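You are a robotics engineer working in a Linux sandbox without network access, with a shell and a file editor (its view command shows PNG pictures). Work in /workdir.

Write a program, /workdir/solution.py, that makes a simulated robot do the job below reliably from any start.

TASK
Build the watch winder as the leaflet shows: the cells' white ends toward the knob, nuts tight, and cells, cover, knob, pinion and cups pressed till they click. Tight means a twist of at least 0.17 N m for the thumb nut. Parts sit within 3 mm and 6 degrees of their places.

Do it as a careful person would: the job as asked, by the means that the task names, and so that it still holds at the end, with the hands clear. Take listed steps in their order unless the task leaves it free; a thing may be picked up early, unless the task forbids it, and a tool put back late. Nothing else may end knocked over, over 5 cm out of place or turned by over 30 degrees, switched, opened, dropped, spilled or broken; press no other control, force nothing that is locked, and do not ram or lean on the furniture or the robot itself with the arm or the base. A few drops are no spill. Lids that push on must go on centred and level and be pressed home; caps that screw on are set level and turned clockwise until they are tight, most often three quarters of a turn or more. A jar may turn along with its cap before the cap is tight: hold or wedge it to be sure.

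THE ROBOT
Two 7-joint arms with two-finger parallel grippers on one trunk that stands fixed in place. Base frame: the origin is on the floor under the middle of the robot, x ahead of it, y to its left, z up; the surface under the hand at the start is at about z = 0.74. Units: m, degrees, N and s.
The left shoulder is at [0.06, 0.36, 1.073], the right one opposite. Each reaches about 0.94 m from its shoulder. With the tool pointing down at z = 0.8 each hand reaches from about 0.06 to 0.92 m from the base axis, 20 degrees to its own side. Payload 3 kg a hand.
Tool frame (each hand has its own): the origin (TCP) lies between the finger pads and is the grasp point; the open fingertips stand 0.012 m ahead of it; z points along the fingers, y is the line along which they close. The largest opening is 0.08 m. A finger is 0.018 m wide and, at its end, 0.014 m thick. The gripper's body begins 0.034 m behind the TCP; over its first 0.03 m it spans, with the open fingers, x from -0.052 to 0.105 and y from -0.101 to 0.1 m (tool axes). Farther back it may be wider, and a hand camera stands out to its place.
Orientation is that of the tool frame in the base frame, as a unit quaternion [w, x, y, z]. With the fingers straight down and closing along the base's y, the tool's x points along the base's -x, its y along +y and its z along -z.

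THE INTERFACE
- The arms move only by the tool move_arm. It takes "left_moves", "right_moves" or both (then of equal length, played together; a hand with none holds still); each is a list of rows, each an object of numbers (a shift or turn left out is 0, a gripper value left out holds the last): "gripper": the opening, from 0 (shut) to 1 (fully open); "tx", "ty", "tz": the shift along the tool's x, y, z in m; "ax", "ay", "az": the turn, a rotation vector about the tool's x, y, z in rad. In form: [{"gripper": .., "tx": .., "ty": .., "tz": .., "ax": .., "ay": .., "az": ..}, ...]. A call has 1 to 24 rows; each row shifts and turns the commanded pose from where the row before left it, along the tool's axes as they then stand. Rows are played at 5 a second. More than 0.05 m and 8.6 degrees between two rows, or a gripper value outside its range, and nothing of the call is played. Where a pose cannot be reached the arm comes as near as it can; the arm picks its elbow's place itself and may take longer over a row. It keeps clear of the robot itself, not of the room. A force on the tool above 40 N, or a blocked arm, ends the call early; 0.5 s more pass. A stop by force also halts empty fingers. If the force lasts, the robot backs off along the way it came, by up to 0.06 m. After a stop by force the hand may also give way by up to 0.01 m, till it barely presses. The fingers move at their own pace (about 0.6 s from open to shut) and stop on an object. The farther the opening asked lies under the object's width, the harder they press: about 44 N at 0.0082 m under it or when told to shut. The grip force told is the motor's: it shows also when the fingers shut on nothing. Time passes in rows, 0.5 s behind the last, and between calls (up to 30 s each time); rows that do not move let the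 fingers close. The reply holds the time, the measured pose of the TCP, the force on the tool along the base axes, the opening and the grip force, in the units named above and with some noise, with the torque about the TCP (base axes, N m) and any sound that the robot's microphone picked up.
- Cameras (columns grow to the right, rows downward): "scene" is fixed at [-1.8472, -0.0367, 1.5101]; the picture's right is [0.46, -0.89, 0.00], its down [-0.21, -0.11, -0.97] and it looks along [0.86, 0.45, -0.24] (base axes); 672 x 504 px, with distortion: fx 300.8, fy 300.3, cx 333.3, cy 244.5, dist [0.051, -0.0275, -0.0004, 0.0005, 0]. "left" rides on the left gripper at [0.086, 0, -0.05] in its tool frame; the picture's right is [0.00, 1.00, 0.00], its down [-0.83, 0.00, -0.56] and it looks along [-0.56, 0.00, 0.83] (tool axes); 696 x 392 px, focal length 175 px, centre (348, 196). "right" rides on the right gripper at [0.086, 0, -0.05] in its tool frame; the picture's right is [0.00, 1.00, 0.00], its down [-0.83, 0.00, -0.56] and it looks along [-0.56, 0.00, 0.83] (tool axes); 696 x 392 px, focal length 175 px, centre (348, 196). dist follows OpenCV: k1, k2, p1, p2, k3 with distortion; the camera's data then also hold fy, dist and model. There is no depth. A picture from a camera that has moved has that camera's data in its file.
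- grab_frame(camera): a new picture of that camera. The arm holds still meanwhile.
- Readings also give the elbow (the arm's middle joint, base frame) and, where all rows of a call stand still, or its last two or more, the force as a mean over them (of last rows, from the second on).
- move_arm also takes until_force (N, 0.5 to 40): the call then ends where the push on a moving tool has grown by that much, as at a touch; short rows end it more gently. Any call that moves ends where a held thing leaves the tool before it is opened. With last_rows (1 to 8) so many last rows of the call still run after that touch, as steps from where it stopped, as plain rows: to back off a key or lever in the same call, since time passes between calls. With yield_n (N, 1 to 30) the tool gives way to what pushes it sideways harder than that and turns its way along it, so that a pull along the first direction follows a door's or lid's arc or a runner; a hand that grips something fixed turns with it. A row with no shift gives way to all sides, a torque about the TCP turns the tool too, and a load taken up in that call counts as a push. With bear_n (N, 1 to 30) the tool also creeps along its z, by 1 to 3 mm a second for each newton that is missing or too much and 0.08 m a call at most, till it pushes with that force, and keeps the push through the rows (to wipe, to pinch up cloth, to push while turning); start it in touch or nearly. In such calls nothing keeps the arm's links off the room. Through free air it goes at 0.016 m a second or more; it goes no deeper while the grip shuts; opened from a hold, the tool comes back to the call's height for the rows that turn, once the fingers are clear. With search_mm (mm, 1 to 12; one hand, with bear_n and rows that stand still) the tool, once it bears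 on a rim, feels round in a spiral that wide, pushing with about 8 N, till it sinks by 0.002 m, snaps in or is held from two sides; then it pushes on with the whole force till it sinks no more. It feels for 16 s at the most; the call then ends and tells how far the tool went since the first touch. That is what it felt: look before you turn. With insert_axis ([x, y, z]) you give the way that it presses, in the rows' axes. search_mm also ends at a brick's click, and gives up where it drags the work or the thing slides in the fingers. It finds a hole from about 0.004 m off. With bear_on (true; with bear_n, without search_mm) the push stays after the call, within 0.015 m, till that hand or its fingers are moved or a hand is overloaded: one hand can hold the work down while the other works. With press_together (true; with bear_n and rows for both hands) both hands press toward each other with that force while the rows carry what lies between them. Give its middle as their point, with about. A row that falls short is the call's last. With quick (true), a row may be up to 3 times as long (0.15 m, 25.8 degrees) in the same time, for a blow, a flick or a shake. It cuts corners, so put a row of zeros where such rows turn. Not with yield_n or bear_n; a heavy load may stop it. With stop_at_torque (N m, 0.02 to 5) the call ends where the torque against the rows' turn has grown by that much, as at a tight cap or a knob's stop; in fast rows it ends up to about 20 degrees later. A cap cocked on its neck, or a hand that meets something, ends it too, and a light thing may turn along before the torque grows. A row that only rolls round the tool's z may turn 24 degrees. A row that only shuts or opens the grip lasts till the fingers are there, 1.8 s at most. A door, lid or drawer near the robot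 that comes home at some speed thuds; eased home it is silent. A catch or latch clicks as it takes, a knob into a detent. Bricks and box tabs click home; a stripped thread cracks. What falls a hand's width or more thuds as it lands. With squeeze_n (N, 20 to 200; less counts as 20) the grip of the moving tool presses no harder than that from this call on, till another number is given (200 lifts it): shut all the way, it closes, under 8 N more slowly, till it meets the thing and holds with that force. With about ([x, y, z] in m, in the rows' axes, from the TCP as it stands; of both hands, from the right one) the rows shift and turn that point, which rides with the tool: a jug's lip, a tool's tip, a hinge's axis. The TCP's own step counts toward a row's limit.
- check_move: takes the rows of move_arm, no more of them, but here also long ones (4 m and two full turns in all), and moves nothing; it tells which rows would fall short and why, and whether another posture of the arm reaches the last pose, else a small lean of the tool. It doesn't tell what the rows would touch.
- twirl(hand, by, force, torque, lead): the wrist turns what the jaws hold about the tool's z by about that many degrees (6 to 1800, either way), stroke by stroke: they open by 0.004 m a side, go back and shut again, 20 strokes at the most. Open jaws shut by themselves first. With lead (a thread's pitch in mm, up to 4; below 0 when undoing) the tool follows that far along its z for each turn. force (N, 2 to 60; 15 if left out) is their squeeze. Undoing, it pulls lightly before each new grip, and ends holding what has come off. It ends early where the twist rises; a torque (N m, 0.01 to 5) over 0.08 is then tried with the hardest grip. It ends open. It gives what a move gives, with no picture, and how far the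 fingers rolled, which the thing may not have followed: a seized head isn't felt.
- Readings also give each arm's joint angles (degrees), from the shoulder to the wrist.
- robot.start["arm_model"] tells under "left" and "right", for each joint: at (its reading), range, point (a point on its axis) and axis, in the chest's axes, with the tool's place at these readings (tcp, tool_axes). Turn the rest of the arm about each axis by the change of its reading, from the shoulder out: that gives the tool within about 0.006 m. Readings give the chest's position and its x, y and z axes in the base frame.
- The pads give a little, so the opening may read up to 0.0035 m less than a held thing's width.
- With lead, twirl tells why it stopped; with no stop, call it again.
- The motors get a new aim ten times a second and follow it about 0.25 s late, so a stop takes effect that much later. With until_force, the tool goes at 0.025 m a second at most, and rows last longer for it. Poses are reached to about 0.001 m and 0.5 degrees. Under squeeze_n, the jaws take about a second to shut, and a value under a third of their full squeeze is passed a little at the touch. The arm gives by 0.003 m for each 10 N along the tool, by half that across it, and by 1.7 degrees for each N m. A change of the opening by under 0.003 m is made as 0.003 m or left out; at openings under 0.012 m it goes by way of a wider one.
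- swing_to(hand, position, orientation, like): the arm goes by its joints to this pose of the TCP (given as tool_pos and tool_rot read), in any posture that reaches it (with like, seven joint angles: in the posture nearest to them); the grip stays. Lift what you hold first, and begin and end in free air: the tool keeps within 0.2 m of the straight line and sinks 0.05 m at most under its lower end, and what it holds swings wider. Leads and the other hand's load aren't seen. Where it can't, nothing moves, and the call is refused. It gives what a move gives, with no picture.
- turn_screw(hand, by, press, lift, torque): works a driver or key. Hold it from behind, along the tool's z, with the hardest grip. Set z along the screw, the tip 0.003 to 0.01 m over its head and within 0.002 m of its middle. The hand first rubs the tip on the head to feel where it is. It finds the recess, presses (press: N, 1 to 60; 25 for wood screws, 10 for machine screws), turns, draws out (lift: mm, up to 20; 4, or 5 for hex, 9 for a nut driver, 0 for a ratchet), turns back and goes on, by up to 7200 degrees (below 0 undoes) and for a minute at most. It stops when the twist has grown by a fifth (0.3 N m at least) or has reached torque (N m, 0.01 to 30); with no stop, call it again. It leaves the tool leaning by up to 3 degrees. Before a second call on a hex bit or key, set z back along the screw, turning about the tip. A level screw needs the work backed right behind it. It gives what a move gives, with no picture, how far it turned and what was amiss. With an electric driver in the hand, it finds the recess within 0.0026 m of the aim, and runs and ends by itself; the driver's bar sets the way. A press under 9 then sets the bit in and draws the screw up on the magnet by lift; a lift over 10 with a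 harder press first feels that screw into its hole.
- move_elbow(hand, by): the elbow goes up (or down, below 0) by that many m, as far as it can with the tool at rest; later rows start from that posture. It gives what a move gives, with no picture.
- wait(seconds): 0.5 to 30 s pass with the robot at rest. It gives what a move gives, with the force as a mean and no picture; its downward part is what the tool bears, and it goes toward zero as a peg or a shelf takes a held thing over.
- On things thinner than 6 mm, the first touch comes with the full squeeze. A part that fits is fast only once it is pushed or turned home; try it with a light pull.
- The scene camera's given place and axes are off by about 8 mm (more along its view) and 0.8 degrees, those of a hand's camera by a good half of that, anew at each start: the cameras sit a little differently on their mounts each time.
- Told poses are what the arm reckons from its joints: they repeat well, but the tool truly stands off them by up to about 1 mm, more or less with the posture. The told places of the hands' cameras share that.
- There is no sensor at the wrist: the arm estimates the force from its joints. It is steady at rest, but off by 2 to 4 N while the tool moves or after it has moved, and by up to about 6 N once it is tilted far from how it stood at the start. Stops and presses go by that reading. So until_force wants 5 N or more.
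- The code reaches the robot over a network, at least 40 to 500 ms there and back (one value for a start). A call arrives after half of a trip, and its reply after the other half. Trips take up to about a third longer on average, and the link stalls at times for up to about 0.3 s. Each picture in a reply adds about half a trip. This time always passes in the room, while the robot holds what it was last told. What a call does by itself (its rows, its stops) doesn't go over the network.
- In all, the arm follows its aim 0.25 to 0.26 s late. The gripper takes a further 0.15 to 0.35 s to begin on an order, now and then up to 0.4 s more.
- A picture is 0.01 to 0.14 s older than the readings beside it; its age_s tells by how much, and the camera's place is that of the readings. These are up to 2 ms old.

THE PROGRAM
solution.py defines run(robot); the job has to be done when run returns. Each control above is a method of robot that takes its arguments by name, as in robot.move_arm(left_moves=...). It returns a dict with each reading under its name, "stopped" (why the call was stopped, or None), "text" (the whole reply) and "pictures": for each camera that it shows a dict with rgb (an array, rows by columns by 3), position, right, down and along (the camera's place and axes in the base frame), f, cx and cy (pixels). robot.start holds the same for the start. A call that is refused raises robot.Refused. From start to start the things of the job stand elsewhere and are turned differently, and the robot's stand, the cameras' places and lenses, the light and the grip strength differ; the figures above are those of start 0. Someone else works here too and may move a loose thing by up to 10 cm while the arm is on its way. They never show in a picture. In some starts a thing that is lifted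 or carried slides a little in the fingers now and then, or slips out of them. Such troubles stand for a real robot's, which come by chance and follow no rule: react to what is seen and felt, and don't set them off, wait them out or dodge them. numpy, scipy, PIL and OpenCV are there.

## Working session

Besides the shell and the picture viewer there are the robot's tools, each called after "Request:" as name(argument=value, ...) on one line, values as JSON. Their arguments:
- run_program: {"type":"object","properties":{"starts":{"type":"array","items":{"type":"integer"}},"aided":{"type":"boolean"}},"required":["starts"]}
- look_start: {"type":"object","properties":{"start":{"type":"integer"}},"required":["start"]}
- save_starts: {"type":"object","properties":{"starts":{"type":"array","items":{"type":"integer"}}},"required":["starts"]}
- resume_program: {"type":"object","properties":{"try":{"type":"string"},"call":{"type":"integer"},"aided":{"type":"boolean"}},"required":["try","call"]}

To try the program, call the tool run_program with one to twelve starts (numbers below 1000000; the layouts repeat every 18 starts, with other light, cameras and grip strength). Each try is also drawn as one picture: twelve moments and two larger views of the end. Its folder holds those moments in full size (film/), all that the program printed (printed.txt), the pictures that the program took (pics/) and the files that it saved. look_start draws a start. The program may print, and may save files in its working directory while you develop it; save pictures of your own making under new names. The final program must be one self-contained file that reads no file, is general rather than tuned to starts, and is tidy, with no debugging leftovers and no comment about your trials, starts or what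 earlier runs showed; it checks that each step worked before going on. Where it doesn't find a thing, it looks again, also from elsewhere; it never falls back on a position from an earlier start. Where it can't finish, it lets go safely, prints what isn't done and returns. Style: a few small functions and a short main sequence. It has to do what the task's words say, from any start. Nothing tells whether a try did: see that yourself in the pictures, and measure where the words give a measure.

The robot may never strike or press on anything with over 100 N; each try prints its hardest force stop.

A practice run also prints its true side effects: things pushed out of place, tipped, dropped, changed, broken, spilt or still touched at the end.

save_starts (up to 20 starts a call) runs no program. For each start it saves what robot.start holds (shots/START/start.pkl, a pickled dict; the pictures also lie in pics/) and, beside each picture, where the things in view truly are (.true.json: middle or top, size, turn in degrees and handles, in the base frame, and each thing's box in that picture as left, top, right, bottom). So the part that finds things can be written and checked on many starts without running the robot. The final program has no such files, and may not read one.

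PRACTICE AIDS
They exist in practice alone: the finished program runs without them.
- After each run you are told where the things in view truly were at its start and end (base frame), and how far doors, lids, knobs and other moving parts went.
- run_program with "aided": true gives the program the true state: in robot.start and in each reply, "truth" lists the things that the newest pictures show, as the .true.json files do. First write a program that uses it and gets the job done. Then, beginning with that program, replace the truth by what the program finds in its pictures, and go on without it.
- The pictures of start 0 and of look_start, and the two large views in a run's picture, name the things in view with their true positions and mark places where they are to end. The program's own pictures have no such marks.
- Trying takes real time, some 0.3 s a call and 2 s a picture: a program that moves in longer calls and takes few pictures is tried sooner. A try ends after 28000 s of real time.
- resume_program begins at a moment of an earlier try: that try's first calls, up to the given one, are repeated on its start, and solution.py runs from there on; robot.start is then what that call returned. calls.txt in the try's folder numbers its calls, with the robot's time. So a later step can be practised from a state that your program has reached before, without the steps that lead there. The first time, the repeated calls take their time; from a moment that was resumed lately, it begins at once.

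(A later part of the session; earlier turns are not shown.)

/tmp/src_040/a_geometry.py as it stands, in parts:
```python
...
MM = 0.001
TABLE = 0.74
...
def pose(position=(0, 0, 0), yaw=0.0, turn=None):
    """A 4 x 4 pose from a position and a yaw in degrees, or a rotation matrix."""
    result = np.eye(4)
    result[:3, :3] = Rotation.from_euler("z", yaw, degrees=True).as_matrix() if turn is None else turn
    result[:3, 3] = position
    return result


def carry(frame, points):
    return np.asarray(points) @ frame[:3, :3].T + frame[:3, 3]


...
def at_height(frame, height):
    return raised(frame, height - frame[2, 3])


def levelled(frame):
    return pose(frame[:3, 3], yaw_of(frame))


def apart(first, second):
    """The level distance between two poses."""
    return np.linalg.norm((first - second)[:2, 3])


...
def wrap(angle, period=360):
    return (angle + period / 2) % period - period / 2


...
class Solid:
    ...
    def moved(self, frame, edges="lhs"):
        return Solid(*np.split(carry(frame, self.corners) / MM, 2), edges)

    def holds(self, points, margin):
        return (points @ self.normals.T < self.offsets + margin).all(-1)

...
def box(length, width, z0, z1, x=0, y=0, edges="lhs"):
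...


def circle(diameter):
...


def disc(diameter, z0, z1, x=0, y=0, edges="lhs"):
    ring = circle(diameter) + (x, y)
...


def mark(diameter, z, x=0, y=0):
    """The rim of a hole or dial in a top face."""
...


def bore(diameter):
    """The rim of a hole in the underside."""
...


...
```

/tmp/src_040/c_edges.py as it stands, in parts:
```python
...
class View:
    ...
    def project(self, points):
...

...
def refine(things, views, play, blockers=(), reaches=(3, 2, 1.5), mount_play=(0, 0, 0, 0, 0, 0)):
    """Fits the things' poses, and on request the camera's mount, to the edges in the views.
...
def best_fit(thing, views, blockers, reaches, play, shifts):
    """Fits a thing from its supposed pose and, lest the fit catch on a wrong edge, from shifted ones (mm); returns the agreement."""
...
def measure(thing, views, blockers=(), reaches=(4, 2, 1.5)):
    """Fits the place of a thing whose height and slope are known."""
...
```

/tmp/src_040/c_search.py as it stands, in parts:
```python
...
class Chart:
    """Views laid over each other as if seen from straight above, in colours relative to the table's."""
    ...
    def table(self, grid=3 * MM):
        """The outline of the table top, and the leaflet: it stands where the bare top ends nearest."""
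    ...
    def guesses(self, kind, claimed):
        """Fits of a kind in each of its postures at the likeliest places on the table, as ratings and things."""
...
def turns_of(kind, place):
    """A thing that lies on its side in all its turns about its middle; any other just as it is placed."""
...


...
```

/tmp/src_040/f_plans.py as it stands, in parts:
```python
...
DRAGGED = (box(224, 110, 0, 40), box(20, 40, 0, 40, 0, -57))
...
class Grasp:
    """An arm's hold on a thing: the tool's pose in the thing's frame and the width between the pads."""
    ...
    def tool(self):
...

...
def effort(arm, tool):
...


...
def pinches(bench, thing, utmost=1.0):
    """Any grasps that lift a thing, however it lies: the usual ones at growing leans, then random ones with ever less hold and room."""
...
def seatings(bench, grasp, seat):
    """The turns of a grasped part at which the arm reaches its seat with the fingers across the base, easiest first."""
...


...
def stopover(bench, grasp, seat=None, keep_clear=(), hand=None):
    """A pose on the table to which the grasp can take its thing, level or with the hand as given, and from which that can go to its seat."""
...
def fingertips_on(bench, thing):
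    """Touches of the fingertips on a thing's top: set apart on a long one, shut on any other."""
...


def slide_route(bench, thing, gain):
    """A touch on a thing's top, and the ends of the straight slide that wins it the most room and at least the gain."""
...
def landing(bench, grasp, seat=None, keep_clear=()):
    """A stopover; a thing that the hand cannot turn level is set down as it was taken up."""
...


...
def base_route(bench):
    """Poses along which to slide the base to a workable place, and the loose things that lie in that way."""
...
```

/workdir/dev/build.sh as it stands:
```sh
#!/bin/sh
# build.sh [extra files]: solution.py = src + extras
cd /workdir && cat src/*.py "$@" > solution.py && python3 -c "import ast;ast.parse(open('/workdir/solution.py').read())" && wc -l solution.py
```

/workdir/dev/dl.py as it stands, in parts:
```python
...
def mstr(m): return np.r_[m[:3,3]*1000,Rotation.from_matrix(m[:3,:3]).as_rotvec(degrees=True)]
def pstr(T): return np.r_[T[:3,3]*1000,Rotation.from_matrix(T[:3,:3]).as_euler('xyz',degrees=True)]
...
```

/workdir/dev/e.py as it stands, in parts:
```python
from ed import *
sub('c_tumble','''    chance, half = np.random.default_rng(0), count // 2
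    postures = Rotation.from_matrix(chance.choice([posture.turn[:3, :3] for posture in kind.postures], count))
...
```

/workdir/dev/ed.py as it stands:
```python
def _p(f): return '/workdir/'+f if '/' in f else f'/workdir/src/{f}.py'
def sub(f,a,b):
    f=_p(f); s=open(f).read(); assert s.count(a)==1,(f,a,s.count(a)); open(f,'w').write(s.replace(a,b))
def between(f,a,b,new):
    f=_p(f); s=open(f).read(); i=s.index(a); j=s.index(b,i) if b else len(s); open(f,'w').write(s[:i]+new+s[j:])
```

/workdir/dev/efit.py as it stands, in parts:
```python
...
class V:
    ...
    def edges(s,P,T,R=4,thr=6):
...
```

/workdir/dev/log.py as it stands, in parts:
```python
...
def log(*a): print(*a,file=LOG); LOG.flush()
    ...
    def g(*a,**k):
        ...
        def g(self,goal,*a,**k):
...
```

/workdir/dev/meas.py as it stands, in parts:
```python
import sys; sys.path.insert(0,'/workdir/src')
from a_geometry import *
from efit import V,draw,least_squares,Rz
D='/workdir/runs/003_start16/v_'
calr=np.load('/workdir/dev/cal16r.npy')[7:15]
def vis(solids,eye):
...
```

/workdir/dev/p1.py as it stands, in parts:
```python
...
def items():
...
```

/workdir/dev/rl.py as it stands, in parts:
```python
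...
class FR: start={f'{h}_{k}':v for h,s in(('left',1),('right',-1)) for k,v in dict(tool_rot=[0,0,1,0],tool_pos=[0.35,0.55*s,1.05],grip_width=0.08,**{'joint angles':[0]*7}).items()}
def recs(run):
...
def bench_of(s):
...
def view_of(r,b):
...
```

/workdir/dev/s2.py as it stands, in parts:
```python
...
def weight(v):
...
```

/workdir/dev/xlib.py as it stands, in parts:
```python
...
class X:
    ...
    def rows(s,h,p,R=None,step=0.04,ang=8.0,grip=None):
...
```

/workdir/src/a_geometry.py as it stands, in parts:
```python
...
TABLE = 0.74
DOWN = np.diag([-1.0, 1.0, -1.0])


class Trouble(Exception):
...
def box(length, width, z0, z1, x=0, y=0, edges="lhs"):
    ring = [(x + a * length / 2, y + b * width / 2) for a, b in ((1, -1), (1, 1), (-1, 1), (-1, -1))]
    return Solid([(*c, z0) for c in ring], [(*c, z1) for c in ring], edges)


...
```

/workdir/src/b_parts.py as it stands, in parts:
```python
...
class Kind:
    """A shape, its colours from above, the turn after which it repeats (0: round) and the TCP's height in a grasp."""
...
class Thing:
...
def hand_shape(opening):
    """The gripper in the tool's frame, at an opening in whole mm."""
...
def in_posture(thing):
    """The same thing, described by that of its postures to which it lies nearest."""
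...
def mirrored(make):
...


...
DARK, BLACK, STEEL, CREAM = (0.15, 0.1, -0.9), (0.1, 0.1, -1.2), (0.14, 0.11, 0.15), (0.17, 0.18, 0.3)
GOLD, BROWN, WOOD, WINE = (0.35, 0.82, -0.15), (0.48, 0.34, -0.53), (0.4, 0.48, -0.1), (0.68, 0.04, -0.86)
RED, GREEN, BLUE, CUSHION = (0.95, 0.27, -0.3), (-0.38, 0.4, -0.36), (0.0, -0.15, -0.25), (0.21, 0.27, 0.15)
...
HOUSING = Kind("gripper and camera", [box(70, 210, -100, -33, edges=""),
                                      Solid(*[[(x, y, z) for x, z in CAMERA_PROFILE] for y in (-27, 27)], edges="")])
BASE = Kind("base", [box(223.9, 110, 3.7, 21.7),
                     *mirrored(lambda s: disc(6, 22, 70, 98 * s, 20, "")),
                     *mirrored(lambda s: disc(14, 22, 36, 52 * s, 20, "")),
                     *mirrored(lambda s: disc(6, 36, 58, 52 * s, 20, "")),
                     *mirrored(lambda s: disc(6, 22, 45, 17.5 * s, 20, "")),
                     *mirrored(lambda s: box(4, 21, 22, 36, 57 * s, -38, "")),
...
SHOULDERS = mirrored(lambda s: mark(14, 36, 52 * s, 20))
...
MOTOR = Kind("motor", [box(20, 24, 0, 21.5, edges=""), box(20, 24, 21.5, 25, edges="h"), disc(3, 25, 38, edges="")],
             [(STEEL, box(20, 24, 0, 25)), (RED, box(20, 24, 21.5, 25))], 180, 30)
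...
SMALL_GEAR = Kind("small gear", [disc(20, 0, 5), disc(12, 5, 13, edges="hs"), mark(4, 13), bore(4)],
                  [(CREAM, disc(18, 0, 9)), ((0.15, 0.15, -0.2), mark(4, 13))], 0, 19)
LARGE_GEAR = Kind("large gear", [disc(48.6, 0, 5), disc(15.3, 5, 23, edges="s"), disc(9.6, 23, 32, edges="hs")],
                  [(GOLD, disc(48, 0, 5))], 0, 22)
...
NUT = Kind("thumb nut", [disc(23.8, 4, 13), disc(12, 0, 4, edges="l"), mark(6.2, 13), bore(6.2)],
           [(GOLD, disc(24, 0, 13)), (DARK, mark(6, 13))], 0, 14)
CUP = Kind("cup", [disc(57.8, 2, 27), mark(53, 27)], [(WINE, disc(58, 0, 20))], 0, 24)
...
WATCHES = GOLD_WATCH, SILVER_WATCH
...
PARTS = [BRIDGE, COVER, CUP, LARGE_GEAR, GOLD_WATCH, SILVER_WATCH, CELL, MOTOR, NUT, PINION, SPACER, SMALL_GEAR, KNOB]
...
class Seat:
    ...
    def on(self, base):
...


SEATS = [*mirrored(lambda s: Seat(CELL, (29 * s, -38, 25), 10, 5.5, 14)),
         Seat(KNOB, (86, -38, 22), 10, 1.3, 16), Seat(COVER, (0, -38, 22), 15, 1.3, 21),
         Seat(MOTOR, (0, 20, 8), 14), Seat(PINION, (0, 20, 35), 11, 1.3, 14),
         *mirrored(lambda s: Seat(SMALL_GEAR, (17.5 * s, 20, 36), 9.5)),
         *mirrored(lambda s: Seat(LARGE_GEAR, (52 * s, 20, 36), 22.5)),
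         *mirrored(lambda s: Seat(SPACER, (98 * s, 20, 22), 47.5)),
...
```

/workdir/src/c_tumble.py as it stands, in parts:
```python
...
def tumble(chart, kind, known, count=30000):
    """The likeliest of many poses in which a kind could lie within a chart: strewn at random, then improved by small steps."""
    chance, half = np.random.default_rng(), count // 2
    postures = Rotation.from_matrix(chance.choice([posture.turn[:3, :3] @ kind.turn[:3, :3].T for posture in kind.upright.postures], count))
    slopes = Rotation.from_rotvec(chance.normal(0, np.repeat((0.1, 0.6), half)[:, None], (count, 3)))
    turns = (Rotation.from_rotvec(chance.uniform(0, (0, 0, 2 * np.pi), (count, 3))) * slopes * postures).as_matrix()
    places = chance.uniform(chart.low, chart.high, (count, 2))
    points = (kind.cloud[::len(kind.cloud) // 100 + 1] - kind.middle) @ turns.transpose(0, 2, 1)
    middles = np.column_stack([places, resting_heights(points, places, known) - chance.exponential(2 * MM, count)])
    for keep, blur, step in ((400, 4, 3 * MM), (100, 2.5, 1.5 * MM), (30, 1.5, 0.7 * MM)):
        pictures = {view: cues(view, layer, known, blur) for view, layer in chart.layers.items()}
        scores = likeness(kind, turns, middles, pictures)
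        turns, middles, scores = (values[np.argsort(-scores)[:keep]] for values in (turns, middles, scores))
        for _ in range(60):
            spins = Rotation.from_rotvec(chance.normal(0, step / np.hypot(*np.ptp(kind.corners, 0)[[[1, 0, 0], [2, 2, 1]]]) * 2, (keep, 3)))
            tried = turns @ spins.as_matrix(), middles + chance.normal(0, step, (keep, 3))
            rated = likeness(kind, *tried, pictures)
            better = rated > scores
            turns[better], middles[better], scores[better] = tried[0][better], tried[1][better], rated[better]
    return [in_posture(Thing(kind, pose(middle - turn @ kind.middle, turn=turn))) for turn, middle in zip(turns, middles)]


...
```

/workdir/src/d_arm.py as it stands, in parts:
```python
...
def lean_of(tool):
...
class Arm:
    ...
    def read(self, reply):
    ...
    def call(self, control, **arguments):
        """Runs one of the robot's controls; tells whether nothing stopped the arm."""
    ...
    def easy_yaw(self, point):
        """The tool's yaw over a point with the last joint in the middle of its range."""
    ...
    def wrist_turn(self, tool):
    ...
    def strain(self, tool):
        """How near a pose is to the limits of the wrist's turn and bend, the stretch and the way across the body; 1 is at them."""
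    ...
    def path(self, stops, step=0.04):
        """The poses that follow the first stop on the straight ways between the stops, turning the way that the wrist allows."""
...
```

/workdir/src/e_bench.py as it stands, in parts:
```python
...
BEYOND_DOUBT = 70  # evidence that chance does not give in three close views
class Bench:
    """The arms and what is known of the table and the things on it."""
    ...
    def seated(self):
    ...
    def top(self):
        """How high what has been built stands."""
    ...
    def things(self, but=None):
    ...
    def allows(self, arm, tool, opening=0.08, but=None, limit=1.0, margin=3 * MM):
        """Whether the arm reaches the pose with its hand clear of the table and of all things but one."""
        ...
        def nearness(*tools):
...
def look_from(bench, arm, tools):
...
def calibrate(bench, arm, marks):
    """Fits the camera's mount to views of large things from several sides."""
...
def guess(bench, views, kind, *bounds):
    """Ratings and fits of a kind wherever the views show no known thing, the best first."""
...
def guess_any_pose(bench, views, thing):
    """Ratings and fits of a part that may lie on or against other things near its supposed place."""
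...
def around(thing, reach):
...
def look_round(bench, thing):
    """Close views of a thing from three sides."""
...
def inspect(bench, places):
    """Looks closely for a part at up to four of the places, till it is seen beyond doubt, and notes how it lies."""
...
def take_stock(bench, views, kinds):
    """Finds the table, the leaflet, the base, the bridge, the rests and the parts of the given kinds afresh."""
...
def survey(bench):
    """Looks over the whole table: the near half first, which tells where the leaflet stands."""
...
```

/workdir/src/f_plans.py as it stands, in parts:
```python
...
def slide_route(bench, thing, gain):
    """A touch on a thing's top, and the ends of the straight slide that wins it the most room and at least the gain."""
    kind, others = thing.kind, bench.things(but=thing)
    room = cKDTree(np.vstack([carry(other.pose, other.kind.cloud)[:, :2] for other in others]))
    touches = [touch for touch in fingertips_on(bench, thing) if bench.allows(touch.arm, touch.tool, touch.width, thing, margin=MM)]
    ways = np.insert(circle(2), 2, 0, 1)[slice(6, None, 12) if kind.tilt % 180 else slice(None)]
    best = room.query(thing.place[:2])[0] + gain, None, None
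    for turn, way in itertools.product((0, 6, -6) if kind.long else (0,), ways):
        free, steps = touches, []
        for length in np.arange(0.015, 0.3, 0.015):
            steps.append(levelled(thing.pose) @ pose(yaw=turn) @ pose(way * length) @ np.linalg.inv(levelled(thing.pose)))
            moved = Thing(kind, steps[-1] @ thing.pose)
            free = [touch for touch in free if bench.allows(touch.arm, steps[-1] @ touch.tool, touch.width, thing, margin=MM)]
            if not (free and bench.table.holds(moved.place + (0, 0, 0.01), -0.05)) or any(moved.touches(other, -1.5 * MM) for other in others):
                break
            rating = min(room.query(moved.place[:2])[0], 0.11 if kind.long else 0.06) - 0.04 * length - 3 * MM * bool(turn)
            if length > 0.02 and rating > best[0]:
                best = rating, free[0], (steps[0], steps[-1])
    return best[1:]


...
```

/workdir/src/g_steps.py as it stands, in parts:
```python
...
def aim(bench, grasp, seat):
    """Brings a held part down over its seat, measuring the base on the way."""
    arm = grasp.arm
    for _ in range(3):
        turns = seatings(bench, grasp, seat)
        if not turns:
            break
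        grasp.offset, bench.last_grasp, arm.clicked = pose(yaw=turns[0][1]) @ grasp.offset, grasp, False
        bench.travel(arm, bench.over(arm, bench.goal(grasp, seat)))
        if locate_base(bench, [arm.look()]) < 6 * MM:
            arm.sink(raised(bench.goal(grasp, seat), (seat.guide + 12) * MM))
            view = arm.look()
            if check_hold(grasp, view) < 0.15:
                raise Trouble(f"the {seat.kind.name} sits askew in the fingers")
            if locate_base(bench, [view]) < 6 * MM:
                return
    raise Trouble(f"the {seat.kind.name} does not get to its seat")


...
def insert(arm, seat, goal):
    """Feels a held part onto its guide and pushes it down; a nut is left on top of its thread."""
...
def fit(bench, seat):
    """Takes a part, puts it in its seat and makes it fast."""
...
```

```bash
cd /workdir; rm -rf /tmp/src_041; cp -r src /tmp/src_041; cat > /tmp/wrap.txt <<'E'
@b_parts 32
        met = [solid.corners for solid in self.solids if solid.corners[:, 2].max() > (self.grip - 12) * MM]
        return np.ptp(np.vstack(met) @ axis)
@b_parts 75
        rings = [[(x * wide, side * opening / 2 + (side + y) * thick / 2, z) for x, y in SQUARE]
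@b_parts 85
        corners = carry(turn, kind.corners)
        waist = carry(turn, (0, 0, min(kind.solids[0].corners[-1, 2] - 2 * MM, 14.5 * MM)))
@b_parts 88
        lying = Kind(kind.name, [solid.moved(turn) for solid in kind.solids],
                     [(colour or paint, solid.moved(turn)) for paint, solid in kind.patches],
@b_parts 98
    yaws = range(0, 360, 2 if kind.round else kind.period)
    twins = Rotation.from_euler("xz", list(itertools.product(rolls, yaws)), degrees=True).as_matrix()
@b_parts 134
FITTINGS = Kind("fittings of the base", [box(21, 25, 21.6, 21.7, 0, 20, "h"), box(118, 21, 22, 24, 0, -38, "h"),
@b_parts 135
                                         *SHOULDERS, *mirrored(lambda s: box(4, 21, 22, 36, 57 * s, -38, "h"))])
@b_parts 142
COVER = Kind("cover", [box(124.8, 28.3, 0, 20.3), box(119, 22.5, 0, 0.01, edges="l")],
             [(BROWN, box(125, 28, 0, 20))], 180, 20)
@b_parts 143
KNOB = Kind("knob", [disc(24, 0, 14, edges="lh"), disc(21.5, 14, 16, edges="h"), bore(7)],
            [(STEEL, disc(23, 0, 16))], 0, 18, shiny=True)
@b_parts 146
PINION = Kind("pinion", [disc(16.4, 0, 8), disc(12, 8, 14, edges="hs"), mark(3, 14), bore(3)],
              [(RED, disc(16, 0, 10))], 0, 13.5)
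@b_parts 151
SPACER = Kind("spacer", [disc(16, 0, 29), mark(7.7, 29), bore(7.7)],
              [(STEEL, disc(16, 0, 29)), (BLACK, mark(7.7, 29))], 0, 27)
@b_parts 161
CELL_REST = Kind("cell rest", [box(132, 28, 0, 7.8),
                               *[box(6, 4, 7.8, 13, x, y, "") for x in (-56, -18, 18, 56) for y in (-9.7, 9.7)]],
@b_parts 163
BRIDGE_REST = Kind("bridge rest", [box(162, 50, 0, 5), *mirrored(lambda s: box(14, 58, 0, 14, 72 * s))],
                   [(WOOD, box(162, 52, 0, 6))], 180)
@b_parts 167
for part, tilts in ((KNOB, (90, 180)), (MOTOR, (90,)), (PINION, (103, 180, 90)), (SMALL_GEAR, (112, 180)),
@b_parts 168
                    (LARGE_GEAR, (123,)), (NUT, (90, 180)), (CUP, (90, 180))):
@b_parts 182
    """A part's place on the base (mm) and, as heights over it, where its guide begins and where it first bears."""
@c_edges 11
        focus = picture["f"]
        self.lens = np.array([[focus, 0, picture["cx"] - 0.5], [0, focus, picture["cy"] - 0.5], [0, 0, 1]])
@c_edges 30
    return np.float32(cv2.remap(image, pixels[..., 0], pixels[..., 1], cv2.INTER_LINEAR, None, cv2.BORDER_REPLICATE))
@c_edges 85
    scale = (np.array([*[play] * len(things), mount_play]) * np.repeat([MM, np.pi / 180], 3)).ravel()
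@c_edges 97
            stiffness = rows.T @ (rows * weights[:, None]) + np.eye(len(scale))
            step = np.linalg.solve(stiffness, rows.T @ (weights * offsets) - moved)
@c_edges 114
    """Fits a thing from its pose and, lest that catch a wrong edge, from shifted ones (mm); returns the agreement."""
@c_edges 130
    shifts = (7, 0, 0), (-7, 0, 0), (0, 6, 0), (0, -6, 0), (14, 0, 0), (-14, 0, 0)
    return best_fit(thing, views, blockers, reaches, play, shifts)
@c_search 14
        size, flags = np.int32((self.high - self.low) / grid), cv2.INTER_LINEAR | cv2.WARP_INVERSE_MAP
@c_search 15
        total = sum(cv2.warpPerspective(layer, view.lens @ np.linalg.inv(view.camera)[:3] @ plane, size, flags=flags)
@c_search 22
        plain = seen & (np.linalg.norm(colours[..., :2], axis=2) < 0.14)
        bare = cv2.morphologyEx(np.uint8(plain), cv2.MORPH_OPEN, np.ones((5, 5)))
@c_search 37
        """The best places for a kind outside the claimed things, with bare table round it, as scores and things."""
@c_search 52
                rim = int(np.ptp(kind.corners[:, :2], 0).min() * 0.8 / grid)
                cv2.polylines(cv2.fillConvexPoly(best, hull, 0), [hull], True, 0, rim)
@c_search 74
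            places = [at_height(spot.pose, height) for height in {TABLE, spot.place[2]}]
            for trial in [trial for place in places for trial in turns_of(spot.kind, place)]:
@c_search 78
                play = 4, 4, rock, rock, rock, 0 if trial.kind.round else 10
                refine([trial], views, play, claimed, (8, 5, 3, 2, 1.5))
@c_search 86
    return [Thing(kind, place @ middle @ pose(yaw=yaw) @ np.linalg.inv(middle))
            for yaw in range(0, kind.period if kind.tilt % 180 else 1, 20)]
@c_search 108
    colours = colours @ np.float32([[1, 0, 1 / 3], [-1, 1, 1 / 3], [0, -1, 1 / 3]])
    return np.dstack([colours * weight[..., None], weight])
@c_search 125
    base.pose = max((base.pose, base.pose @ pose(yaw=180)),
                    key=lambda place: measure(Thing(FITTINGS, place), nearest, reaches=(1.5,)))
@c_search 145
    """Turns a watch's x toward its crown, if one turn fits the dial's lines with that lead; tells whether one does."""
@c_tumble 12
    colours = layer[..., :3] / (layer[..., 3:] + 1e-30)
    return cv2.GaussianBlur(np.dstack([colours, edges.real, edges.imag]), (0, 0), blur)
@c_tumble 29
        first, second = (eyes @ normals.T > (edges[:, :3] * normals).sum(1)
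                         for normals in (edges[:, 6:9], edges[:, 9:12]))
@c_tumble 32
        ends = (edges[point, :3] + step * edges[point, 3:6] - kind.middle for step in (0, 1e-4))
        start, end = (view.project(np.einsum("nij,nj->ni", turns[trial], points) + middles[trial]) for points in ends)
@c_tumble 35
        borne_out = -np.bincount(trial, (read(start)[:, 3:] @ (1, 1j) * along).real, len(turns))
        total += 0.5 * (np.maximum(match, 0) ** 4).mean(1) + borne_out / 40
@c_tumble 42
    solids = [carry(thing.pose, solid.corners) for thing in known for solid in thing.kind.solids]
    for corners in sorted(solids, key=lambda corners: corners[:, 2].max()):
@c_tumble 49
    """The likeliest poses in which a kind could lie within a chart: strewn at random, then improved by small steps."""
@c_tumble 51
    postures = [posture.turn[:3, :3] @ kind.turn[:3, :3].T for posture in kind.upright.postures]
    postures = Rotation.from_matrix(chance.choice(postures, count))
@c_tumble 62
            spins = Rotation.from_rotvec(chance.normal(0, step / radii, (keep, 3)))
@c_tumble 67
    return [in_posture(Thing(kind, pose(middle - turn @ kind.middle, turn=turn)))
            for turn, middle in zip(turns, middles)]
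@d_arm 53
        """How near a pose is to the limits (1) of the wrist's turn and bend, the lean, the stretch and the way across."""
@d_arm 57
        forearm = np.arccos(min((stretch ** 2 + 0.0476) / (0.7856 * stretch), 1))
        bend = np.degrees(np.arctan2(across, along) - forearm) - 12
@d_arm 60
        return np.maximum([turn / 152, (30 - bend) / 56, inward / 0.38, abs(stretch - 0.468) / 0.24,
                           -self.side * tool[1, 3] / 0.26], 0)
@d_arm 63
        """The poses after the first stop on straight ways between the stops, turning the way that the wrist allows."""
@d_arm 64
        ends = np.array([[*stop[:3, 3], self.wrist_turn(stop) + self.easy_yaw(stop[:3, 3]), *lean_of(stop)]
                         for stop in stops])
@d_arm 102
        self.call(self.robot.swing_to, hand=self.name, position=ready[:3, 3].tolist(), orientation=[0, 0, 1, 0],
                  like=[0, 0, 0, 118, 0, 62, 0])
@e_bench 26
        return [thing for thing in (self.leaflet, self.base, *self.rests, *self.seated(), *self.loose)
                if thing and thing is not but]
@e_bench 62
        """The pose raised for crossing the table. A load goes low, lest it fall far, and rises near the base."""
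@e_bench 65
        load = carry(np.linalg.inv(arm.grasp.offset), arm.grasp.thing.kind.cloud)
        points = carry(tool, np.vstack([load, HOUSING.cloud]))
@e_bench 71
        """Ways across the table, the best first: straight, round a cup that a load could drop into, or by the middle."""
@e_bench 78
        swerves = [pose((*aside, 0)) @ worst for width in (0.08, 0.16, 0.24) for aside in -circle(width)
                   if nearness(worst)]
@e_bench 122
    """Views of the arm's half of the table, leaning back for its near edge; from other places in each survey."""
@e_bench 136
    plan = max(plans, key=lambda tools: sum(bench.allows(arm, tool, margin=15 * MM) for tool in tools))
    views = look_from(bench, arm, plan)
@e_bench 167
    fits = Chart(views, bench.table, known, *bounds).guesses(kind, known) if views else []
    return sorted(fits, key=lambda fit: -fit[0])
@e_bench 188
    at_base = apart(thing.pose, bench.base.pose) < BASE.size
    lowest = bench.top() + thing.kind.upright.height + 0.026 if at_base else TABLE + 0.07
@e_bench 200
        if len(tried) == 4 or max(fit[0] for fit in fits) >= BEYOND_DOUBT:
            break
        if all(apart(thing.pose, other.pose) > 0.04 for other in tried):
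@e_bench 272
        unturned = pose(trial.place, turn=thing.pose[:3, :3])
        thing.pose = unturned if thing.kind.round and not thing.perched else trial.pose
@f_plans 33
    """A tool moved along its x and leaned about its closing axis, raised so that the fingers' corners come no lower."""
@f_plans 46
    """The grasps by these offsets and widths that are in reach, have room and have not failed before, easiest first."""
@f_plans 47
    choices = [Grasp(arm, thing, *hold) for hold in holds for arm in bench.arms]
    for grasp in sorted(choices, key=lambda grasp: effort(grasp.arm, grasp.tool)):
@f_plans 61
    """The offset centred between the sides that the pads would meet, and their distance, if they give a sound hold."""
@f_plans 73
    """Any grasps that lift a thing: the usual ones at growing leans, then random ones with ever less hold and room."""
@f_plans 79
        ranges = 180, 52, daring * (6 + kind.size / 3 / MM), daring * 14, daring * 0.25
        yaw, lean, aside, rise, roll = chance.uniform(-1, 1, 5) * ranges
@f_plans 82
            hands = [Thing(hand_shape(round(grasp.width / MM) + gap), grasp.tool) for gap in (3, 10)]
            if not any(hand.touches(thing, 0) for hand in hands):
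@f_plans 88
    home, across = seat.on(bench.base.pose), bench.base.pose[:3, 1]
    tools = {turn: home @ pose(yaw=turn) @ grasp.offset for turn in range(0, 360, seat.kind.period or 15)}
@f_plans 90
                  if grasp.arm.strain(tool).max() < 1 and (seat.kind in WATCHES or abs(tool[:3, 1] @ across) > 0.999))
@f_plans 138
    """A pose on the table from which a thing can go on to its seat; it gets there level, or with the hand as given."""
@f_plans 161
            for lean in (0, 20, -20, 35, -35) for aside in (0, 5, -5) for arm in bench.arms
            for yaw in range(90, 450, 180 if kind.long else 30)]
@f_plans 168
    touches = [touch for touch in fingertips_on(bench, thing)
               if bench.allows(touch.arm, touch.tool, touch.width, thing, margin=MM)]
@f_plans 174
            steps.append(level @ pose(yaw=turn) @ pose(way * length) @ np.linalg.inv(level))
@f_plans 176
            free = [touch for touch in free
                    if bench.allows(touch.arm, steps[-1] @ touch.tool, touch.width, thing, margin=MM)]
@f_plans 177
            if (not (free and bench.table.holds(moved.place + (0, 0, 0.01), -0.05))
                    or any(moved.touches(other, -1.5 * MM) for other in others)):
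@f_plans 179
            won = min(room.query(moved.place[:2])[0], 0.11 if kind.long else 0.06)
            rating = won - 0.04 * length - 3 * MM * bool(turn)
@f_plans 186
    """A pose on the table at which the hand leans as far as it can the other way, and so stands its thing up."""
@f_plans 193
    if place is None and grasp.thing.perched:
        return stopover(bench, grasp, None, keep_clear, pose((0, 0, 15 * MM), turn=grasp.tool[:3, :3]))
    return place
@f_plans 222
            swept = np.any([solid.holds(carry(np.linalg.inv(step), points), 8 * MM)
                            for step in route for solid in DRAGGED], 0)
@g_steps 64
    """Takes a thing up and sets it down elsewhere; one that lay awry is then looked at, unless it stands on end."""
@g_steps 84
    """Moves a thing to a free place; if no hand gets at it, what is in the way goes first, or it is slid out."""
@g_steps 88
            purpose = (seat, keep_clear) if first is thing else (None, [first, *keep_clear])
            place = landing(bench, grasp, *purpose)
@g_steps 178
    """Makes up for a part having slid down in the fingers, or a watch having turned; returns how well it is seen."""
@g_steps 255
    """Looks whether a part that has been let go lies in its seat; one that stands high or turned is loose again."""
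E
python3 - <<'E'
import re,collections
R=collections.defaultdict(dict)
for m in re.finditer(r'^@(\w+) (\d+)\n((?:(?!^@\w+ \d+$).*\n)+)',open('/tmp/wrap.txt').read(),re.M): R[m[1]][int(m[2])]=m[3]
for f,d in R.items():
    L=open(f'/workdir/src/{f}.py').read().splitlines(True)
    for n,t in d.items(): L[n-1]=t
    open(f'/workdir/src/{f}.py','w').write(''.join(L))
import sys; sys.path.insert(0,'/workdir/dev')
from ed import *
sub('a_geometry','DOWN = np.diag([-1.0, 1.0, -1.0])\n','DOWN = np.diag([-1.0, 1.0, -1.0])\nSQUARE = (1, -1), (1, 1), (-1, 1), (-1, -1)\n')
sub('a_geometry','for a, b in ((1, -1), (1, 1), (-1, 1), (-1, -1))]','for a, b in SQUARE]')
sub('c_tumble','''    for keep, blur, step in''','''    radii = np.hypot(*np.ptp(kind.corners, 0)[[[1, 0, 0], [2, 2, 1]]]) / 2
    for keep, blur, step in''')
sub('f_plans','kind, others = thing.kind, bench.things(but=thing)','kind, level, others = thing.kind, levelled(thing.pose), bench.things(but=thing)')
E
awk 'length>120{print FILENAME":"FNR": "$0}' src/*.py; diff /tmp/src_041 src | grep '^<' | awk 'length<=122'; dev/build.sh; cat dev/r4.py | head -40
```

```text
src/d_arm.py:53:         """How near a pose is to the limits (1) of the wrist's turn and bend, the lean, the stretch and the way across."""
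src/e_bench.py:73:         """Ways across the table, the best first: straight, round a cup that a load could drop into, or by the middle."""
<     ring = [(x + a * length / 2, y + b * width / 2) for a, b in ((1, -1), (1, 1), (-1, 1), (-1, -1))]
<                                          *mirrored(lambda s: box(4, 21, 22, 36, 57 * s, -38, "h"))])
<                     (NUT, (90, 180)), (CUP, (90, 180))):
<         total = sum(cv2.warpPerspective(layer, view.lens @ np.linalg.inv(view.camera)[:3] @ plane,
<     kind, others = thing.kind, bench.things(but=thing)
from r1 import *
import dl
from multiprocessing import Pool
RUNS=[os.path.basename(d) for p in sys.argv[1:] for d in sorted(glob.glob(f'/workdir/runs/{p}_*'))]
def f(run):
    R=recs(run); txt=open(f'/workdir/runs/{run}/log.txt').read(); head=txt.split(' mount right')[0]
    s1,cal=re.split(r'\n stock',head)[:2]
    b=Bench(FR()); V=[view_of(R[int(n)],b) for n in re.findall(r'#(\d+) look',s1)]; C=[view_of(R[int(n)],b) for n in re.findall(r'#(\d+) look',cal)]
    t0=time.time(); b.table,b.leaflet=Chart(V[:8],high=(1.2,0.64)).table()
    dl.look_from=lambda bench,arm,tools:[v for v in C if v.arm is arm]
    take_stock(b,V,(BRIDGE,CUP,LARGE_GEAR))
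    for a in b.arms: calibrate(b,a,[b.base,*b.loose])
    take_stock(b,V,PARTS)
    old=[R[n] for n in sorted(R) if n>C[-1].n][0]['state']['mounts']
    dm=np.array([mstr(np.linalg.inv(m)@a.mount) for m,a in zip(old,b.arms)])
    T=truths(dict(recs=[R[v.n] for v in V])); bad=[]; nt=0
    for t in [b.base,*b.rests,*b.loose]:
        c=[np.linalg.norm(t.place[:2]-x['centre'][:2]) for x in T if x['name']==NAMES.get(t.kind.name,t.kind.name)]
        if not c: nt+=1
        elif min(c)>0.004: bad.append((t.kind.name,round(min(c)*1000)))
    return f"{run} miss {[k.name for k in PARTS if b.missing(k)]} bad {bad} notruth {nt} rests {len(b.rests)} dmount {abs(dm[:,:3]).max():.2f} {abs(dm[:,3:]).max():.2f} {time.time()-t0:.0f}s"
if __name__=='__main__':
    with Pool(2) as P:
        for l in P.imap(f,RUNS): print(l)Traceback (most recent call last):
  File "<string>", line 1, in <module>
    import ast;ast.parse(open('/workdir/solution.py').read())
               ~~~~~~~~~^^^^^^^^^^^^^^^^^^^^^^^^^^^^^^^^^^^^^
    return compile(source, filename, mode, flags,
                   _feature_version=feature_version, optimize=optimize)
  File "<unknown>", line 691
    for step in (0, 1e-4))
IndentationError: unexpected indent
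```

```bash
cd /workdir/dev; export OMP_NUM_THREADS=1 OPENBLAS_NUM_THREADS=1; python3 - <<'E'
from ed import *
sub('c_tumble','''                      for step in (0, 1e-4))\n''','')
sub('d_arm','''How near a pose is to the limits (1) of the wrist's turn and bend, the lean, the stretch and the way across.''','''How near a pose is to the limits (1) of the wrist's turn and bend, the lean, stretch and way across.''')
sub('e_bench','''Ways across the table, the best first: straight, round a cup that a load could drop into, or by the middle.''','''Ways over the table, best first: straight, round a cup that a load could drop into, or by the middle.''')
E
cd ..; dev/build.sh; cd dev; cat > eq.py <<'E'
# eq.py SRCDIR : deterministic fingerprints of the perception and planning functions
import sys,glob,builtins
_g=glob.glob; D=sys.argv[1]
glob.glob=lambda p:_g(p.replace('/workdir/src',D))
import numpy as np
_r=np.random.default_rng; np.random.default_rng=lambda *a:_r(*(a or [0]))
from rl import *
import dl,re
def P(n,*x): print(n,*[np.round(np.array(y,float),4).ravel().tolist() for y in x])
run='041_start169'; R=recs(run); txt=open(f'/workdir/runs/{run}/log.txt').read(); head=txt.split(' mount right')[0]
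s1,cal=re.split(r'\n stock',head)[:2]
b=Bench(FR()); V=[view_of(R[int(n)],b) for n in re.findall(r'#(\d+) look',s1)]; C=[view_of(R[int(n)],b) for n in re.findall(r'#(\d+) look',cal)]
dl.look_from=lambda bench,arm,tools:(P('tools',np.sum(tools,0)),[v for v in C if v.arm is arm])[1]
take_stock(b,V,(CUP,LARGE_GEAR))
for a in b.arms: calibrate(b,a,[b.base,*b.loose]); P('mount',mstr(a.mount))
take_stock(b,V,PARTS)
for t in b.things(): P(t.kind.name,pstr(t.pose))
P('route',base_route(b)[0][-1])
for t in b.loose[::2]:
    seat=[s for s in SEATS if s.kind is t.kind][0]
    G=list(itertools.islice(pinches(b,t),150)); P('pinch',len(G),sum(g.offset for g in G))
    if G:
        p=landing(b,G[0],seat); P('land',0 if p is None else p); P('seatings',seatings(b,G[0],seat))
    to,st=slide_route(b,t,-1); P('slide',st or 0)
    look_round(b,t)
b=bench_of(R[906]['state']); C=V=[view_of(R[n],b) for n in (906,910,914)]; b.loose=[t for t in b.loose if t.kind is not CUP]
for k in (NUT,CUP):
    pl=Thing(k,pose((0.8,-0.22,TABLE)))
    P('guess',[[r,*pstr(t.pose)] for r,t in guess(b,V,k,*around(pl,0.045))[:3]])
    P('any',[[r,*pstr(t.pose)] for r,t in sorted(guess_any_pose(b,V,pl),key=lambda p:-p[0])[:3]])
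    c=copy(b); inspect(c,[pl,Thing(k,pose((0.7,-0.22,TABLE)))]); P('insp',pstr(c.loose[-1].pose))
E
(python3 eq.py /tmp/src_041 > /tmp/e1.txt 2>&1 & python3 eq.py /workdir/src > /tmp/e2.txt 2>&1; wait); wc -l /tmp/e1.txt; diff /tmp/e1.txt /tmp/e2.txt | cut -c1-300 | head -20; tail -9 /tmp/e2.txt | cut -c1-260
```

```text
1760 solution.py
113 /tmp/e1.txt
tools [-0.5397, -0.8419, 0.0, 0.7, -0.8419, 0.5397, 0.0, -0.22, 0.0, 0.0, -1.0, 0.81, 0.0, 0.0, 0.0, 1.0]
tools [0.9228, -0.3853, 0.0, 0.7, -0.3853, -0.9228, 0.0, -0.22, 0.0, 0.0, -1.0, 0.81, 0.0, 0.0, 0.0, 1.0]
insp [692.257, -322.684, 740.0, 0.0, 0.0, 0.0]
guess [152.2853, 809.8241, -219.4883, 740.0, 0.0, 0.0, 0.0, 71.4432, 810.4702, -219.0166, 740.0, 0.0, 0.0, 0.0, -73.0761, 795.428, -191.7471, 740.0, 0.0, 0.0, 149.9871]
any [196.8474, 810.016, -219.0731, 739.2061, -0.8663, -0.2097, 166.5626, 194.5228, 810.0062, -219.0155, 739.1982, 1.1509, 0.097, 0.6075, 194.5004, 810.0171, -219.019, 739.2078, 1.0677, 0.3987, -16.2555]
tools [-0.7159, 0.6983, 0.0, 0.8, 0.6983, 0.7159, 0.0, -0.22, 0.0, 0.0, -1.0, 0.81, 0.0, 0.0, 0.0, 1.0]
tools [-0.5633, -0.8262, 0.0, 0.8, -0.8262, 0.5633, 0.0, -0.22, 0.0, 0.0, -1.0, 0.81, 0.0, 0.0, 0.0, 1.0]
tools [0.9115, -0.4113, 0.0, 0.8, -0.4113, -0.9115, 0.0, -0.22, 0.0, 0.0, -1.0, 0.81, 0.0, 0.0, 0.0, 1.0]
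insp [809.8241, -219.4883, 740.0, 0.0, 0.0, 0.0]
```

```bash
cd /workdir; dev/build.sh dev/log.py
```

```text
1868 solution.py
```

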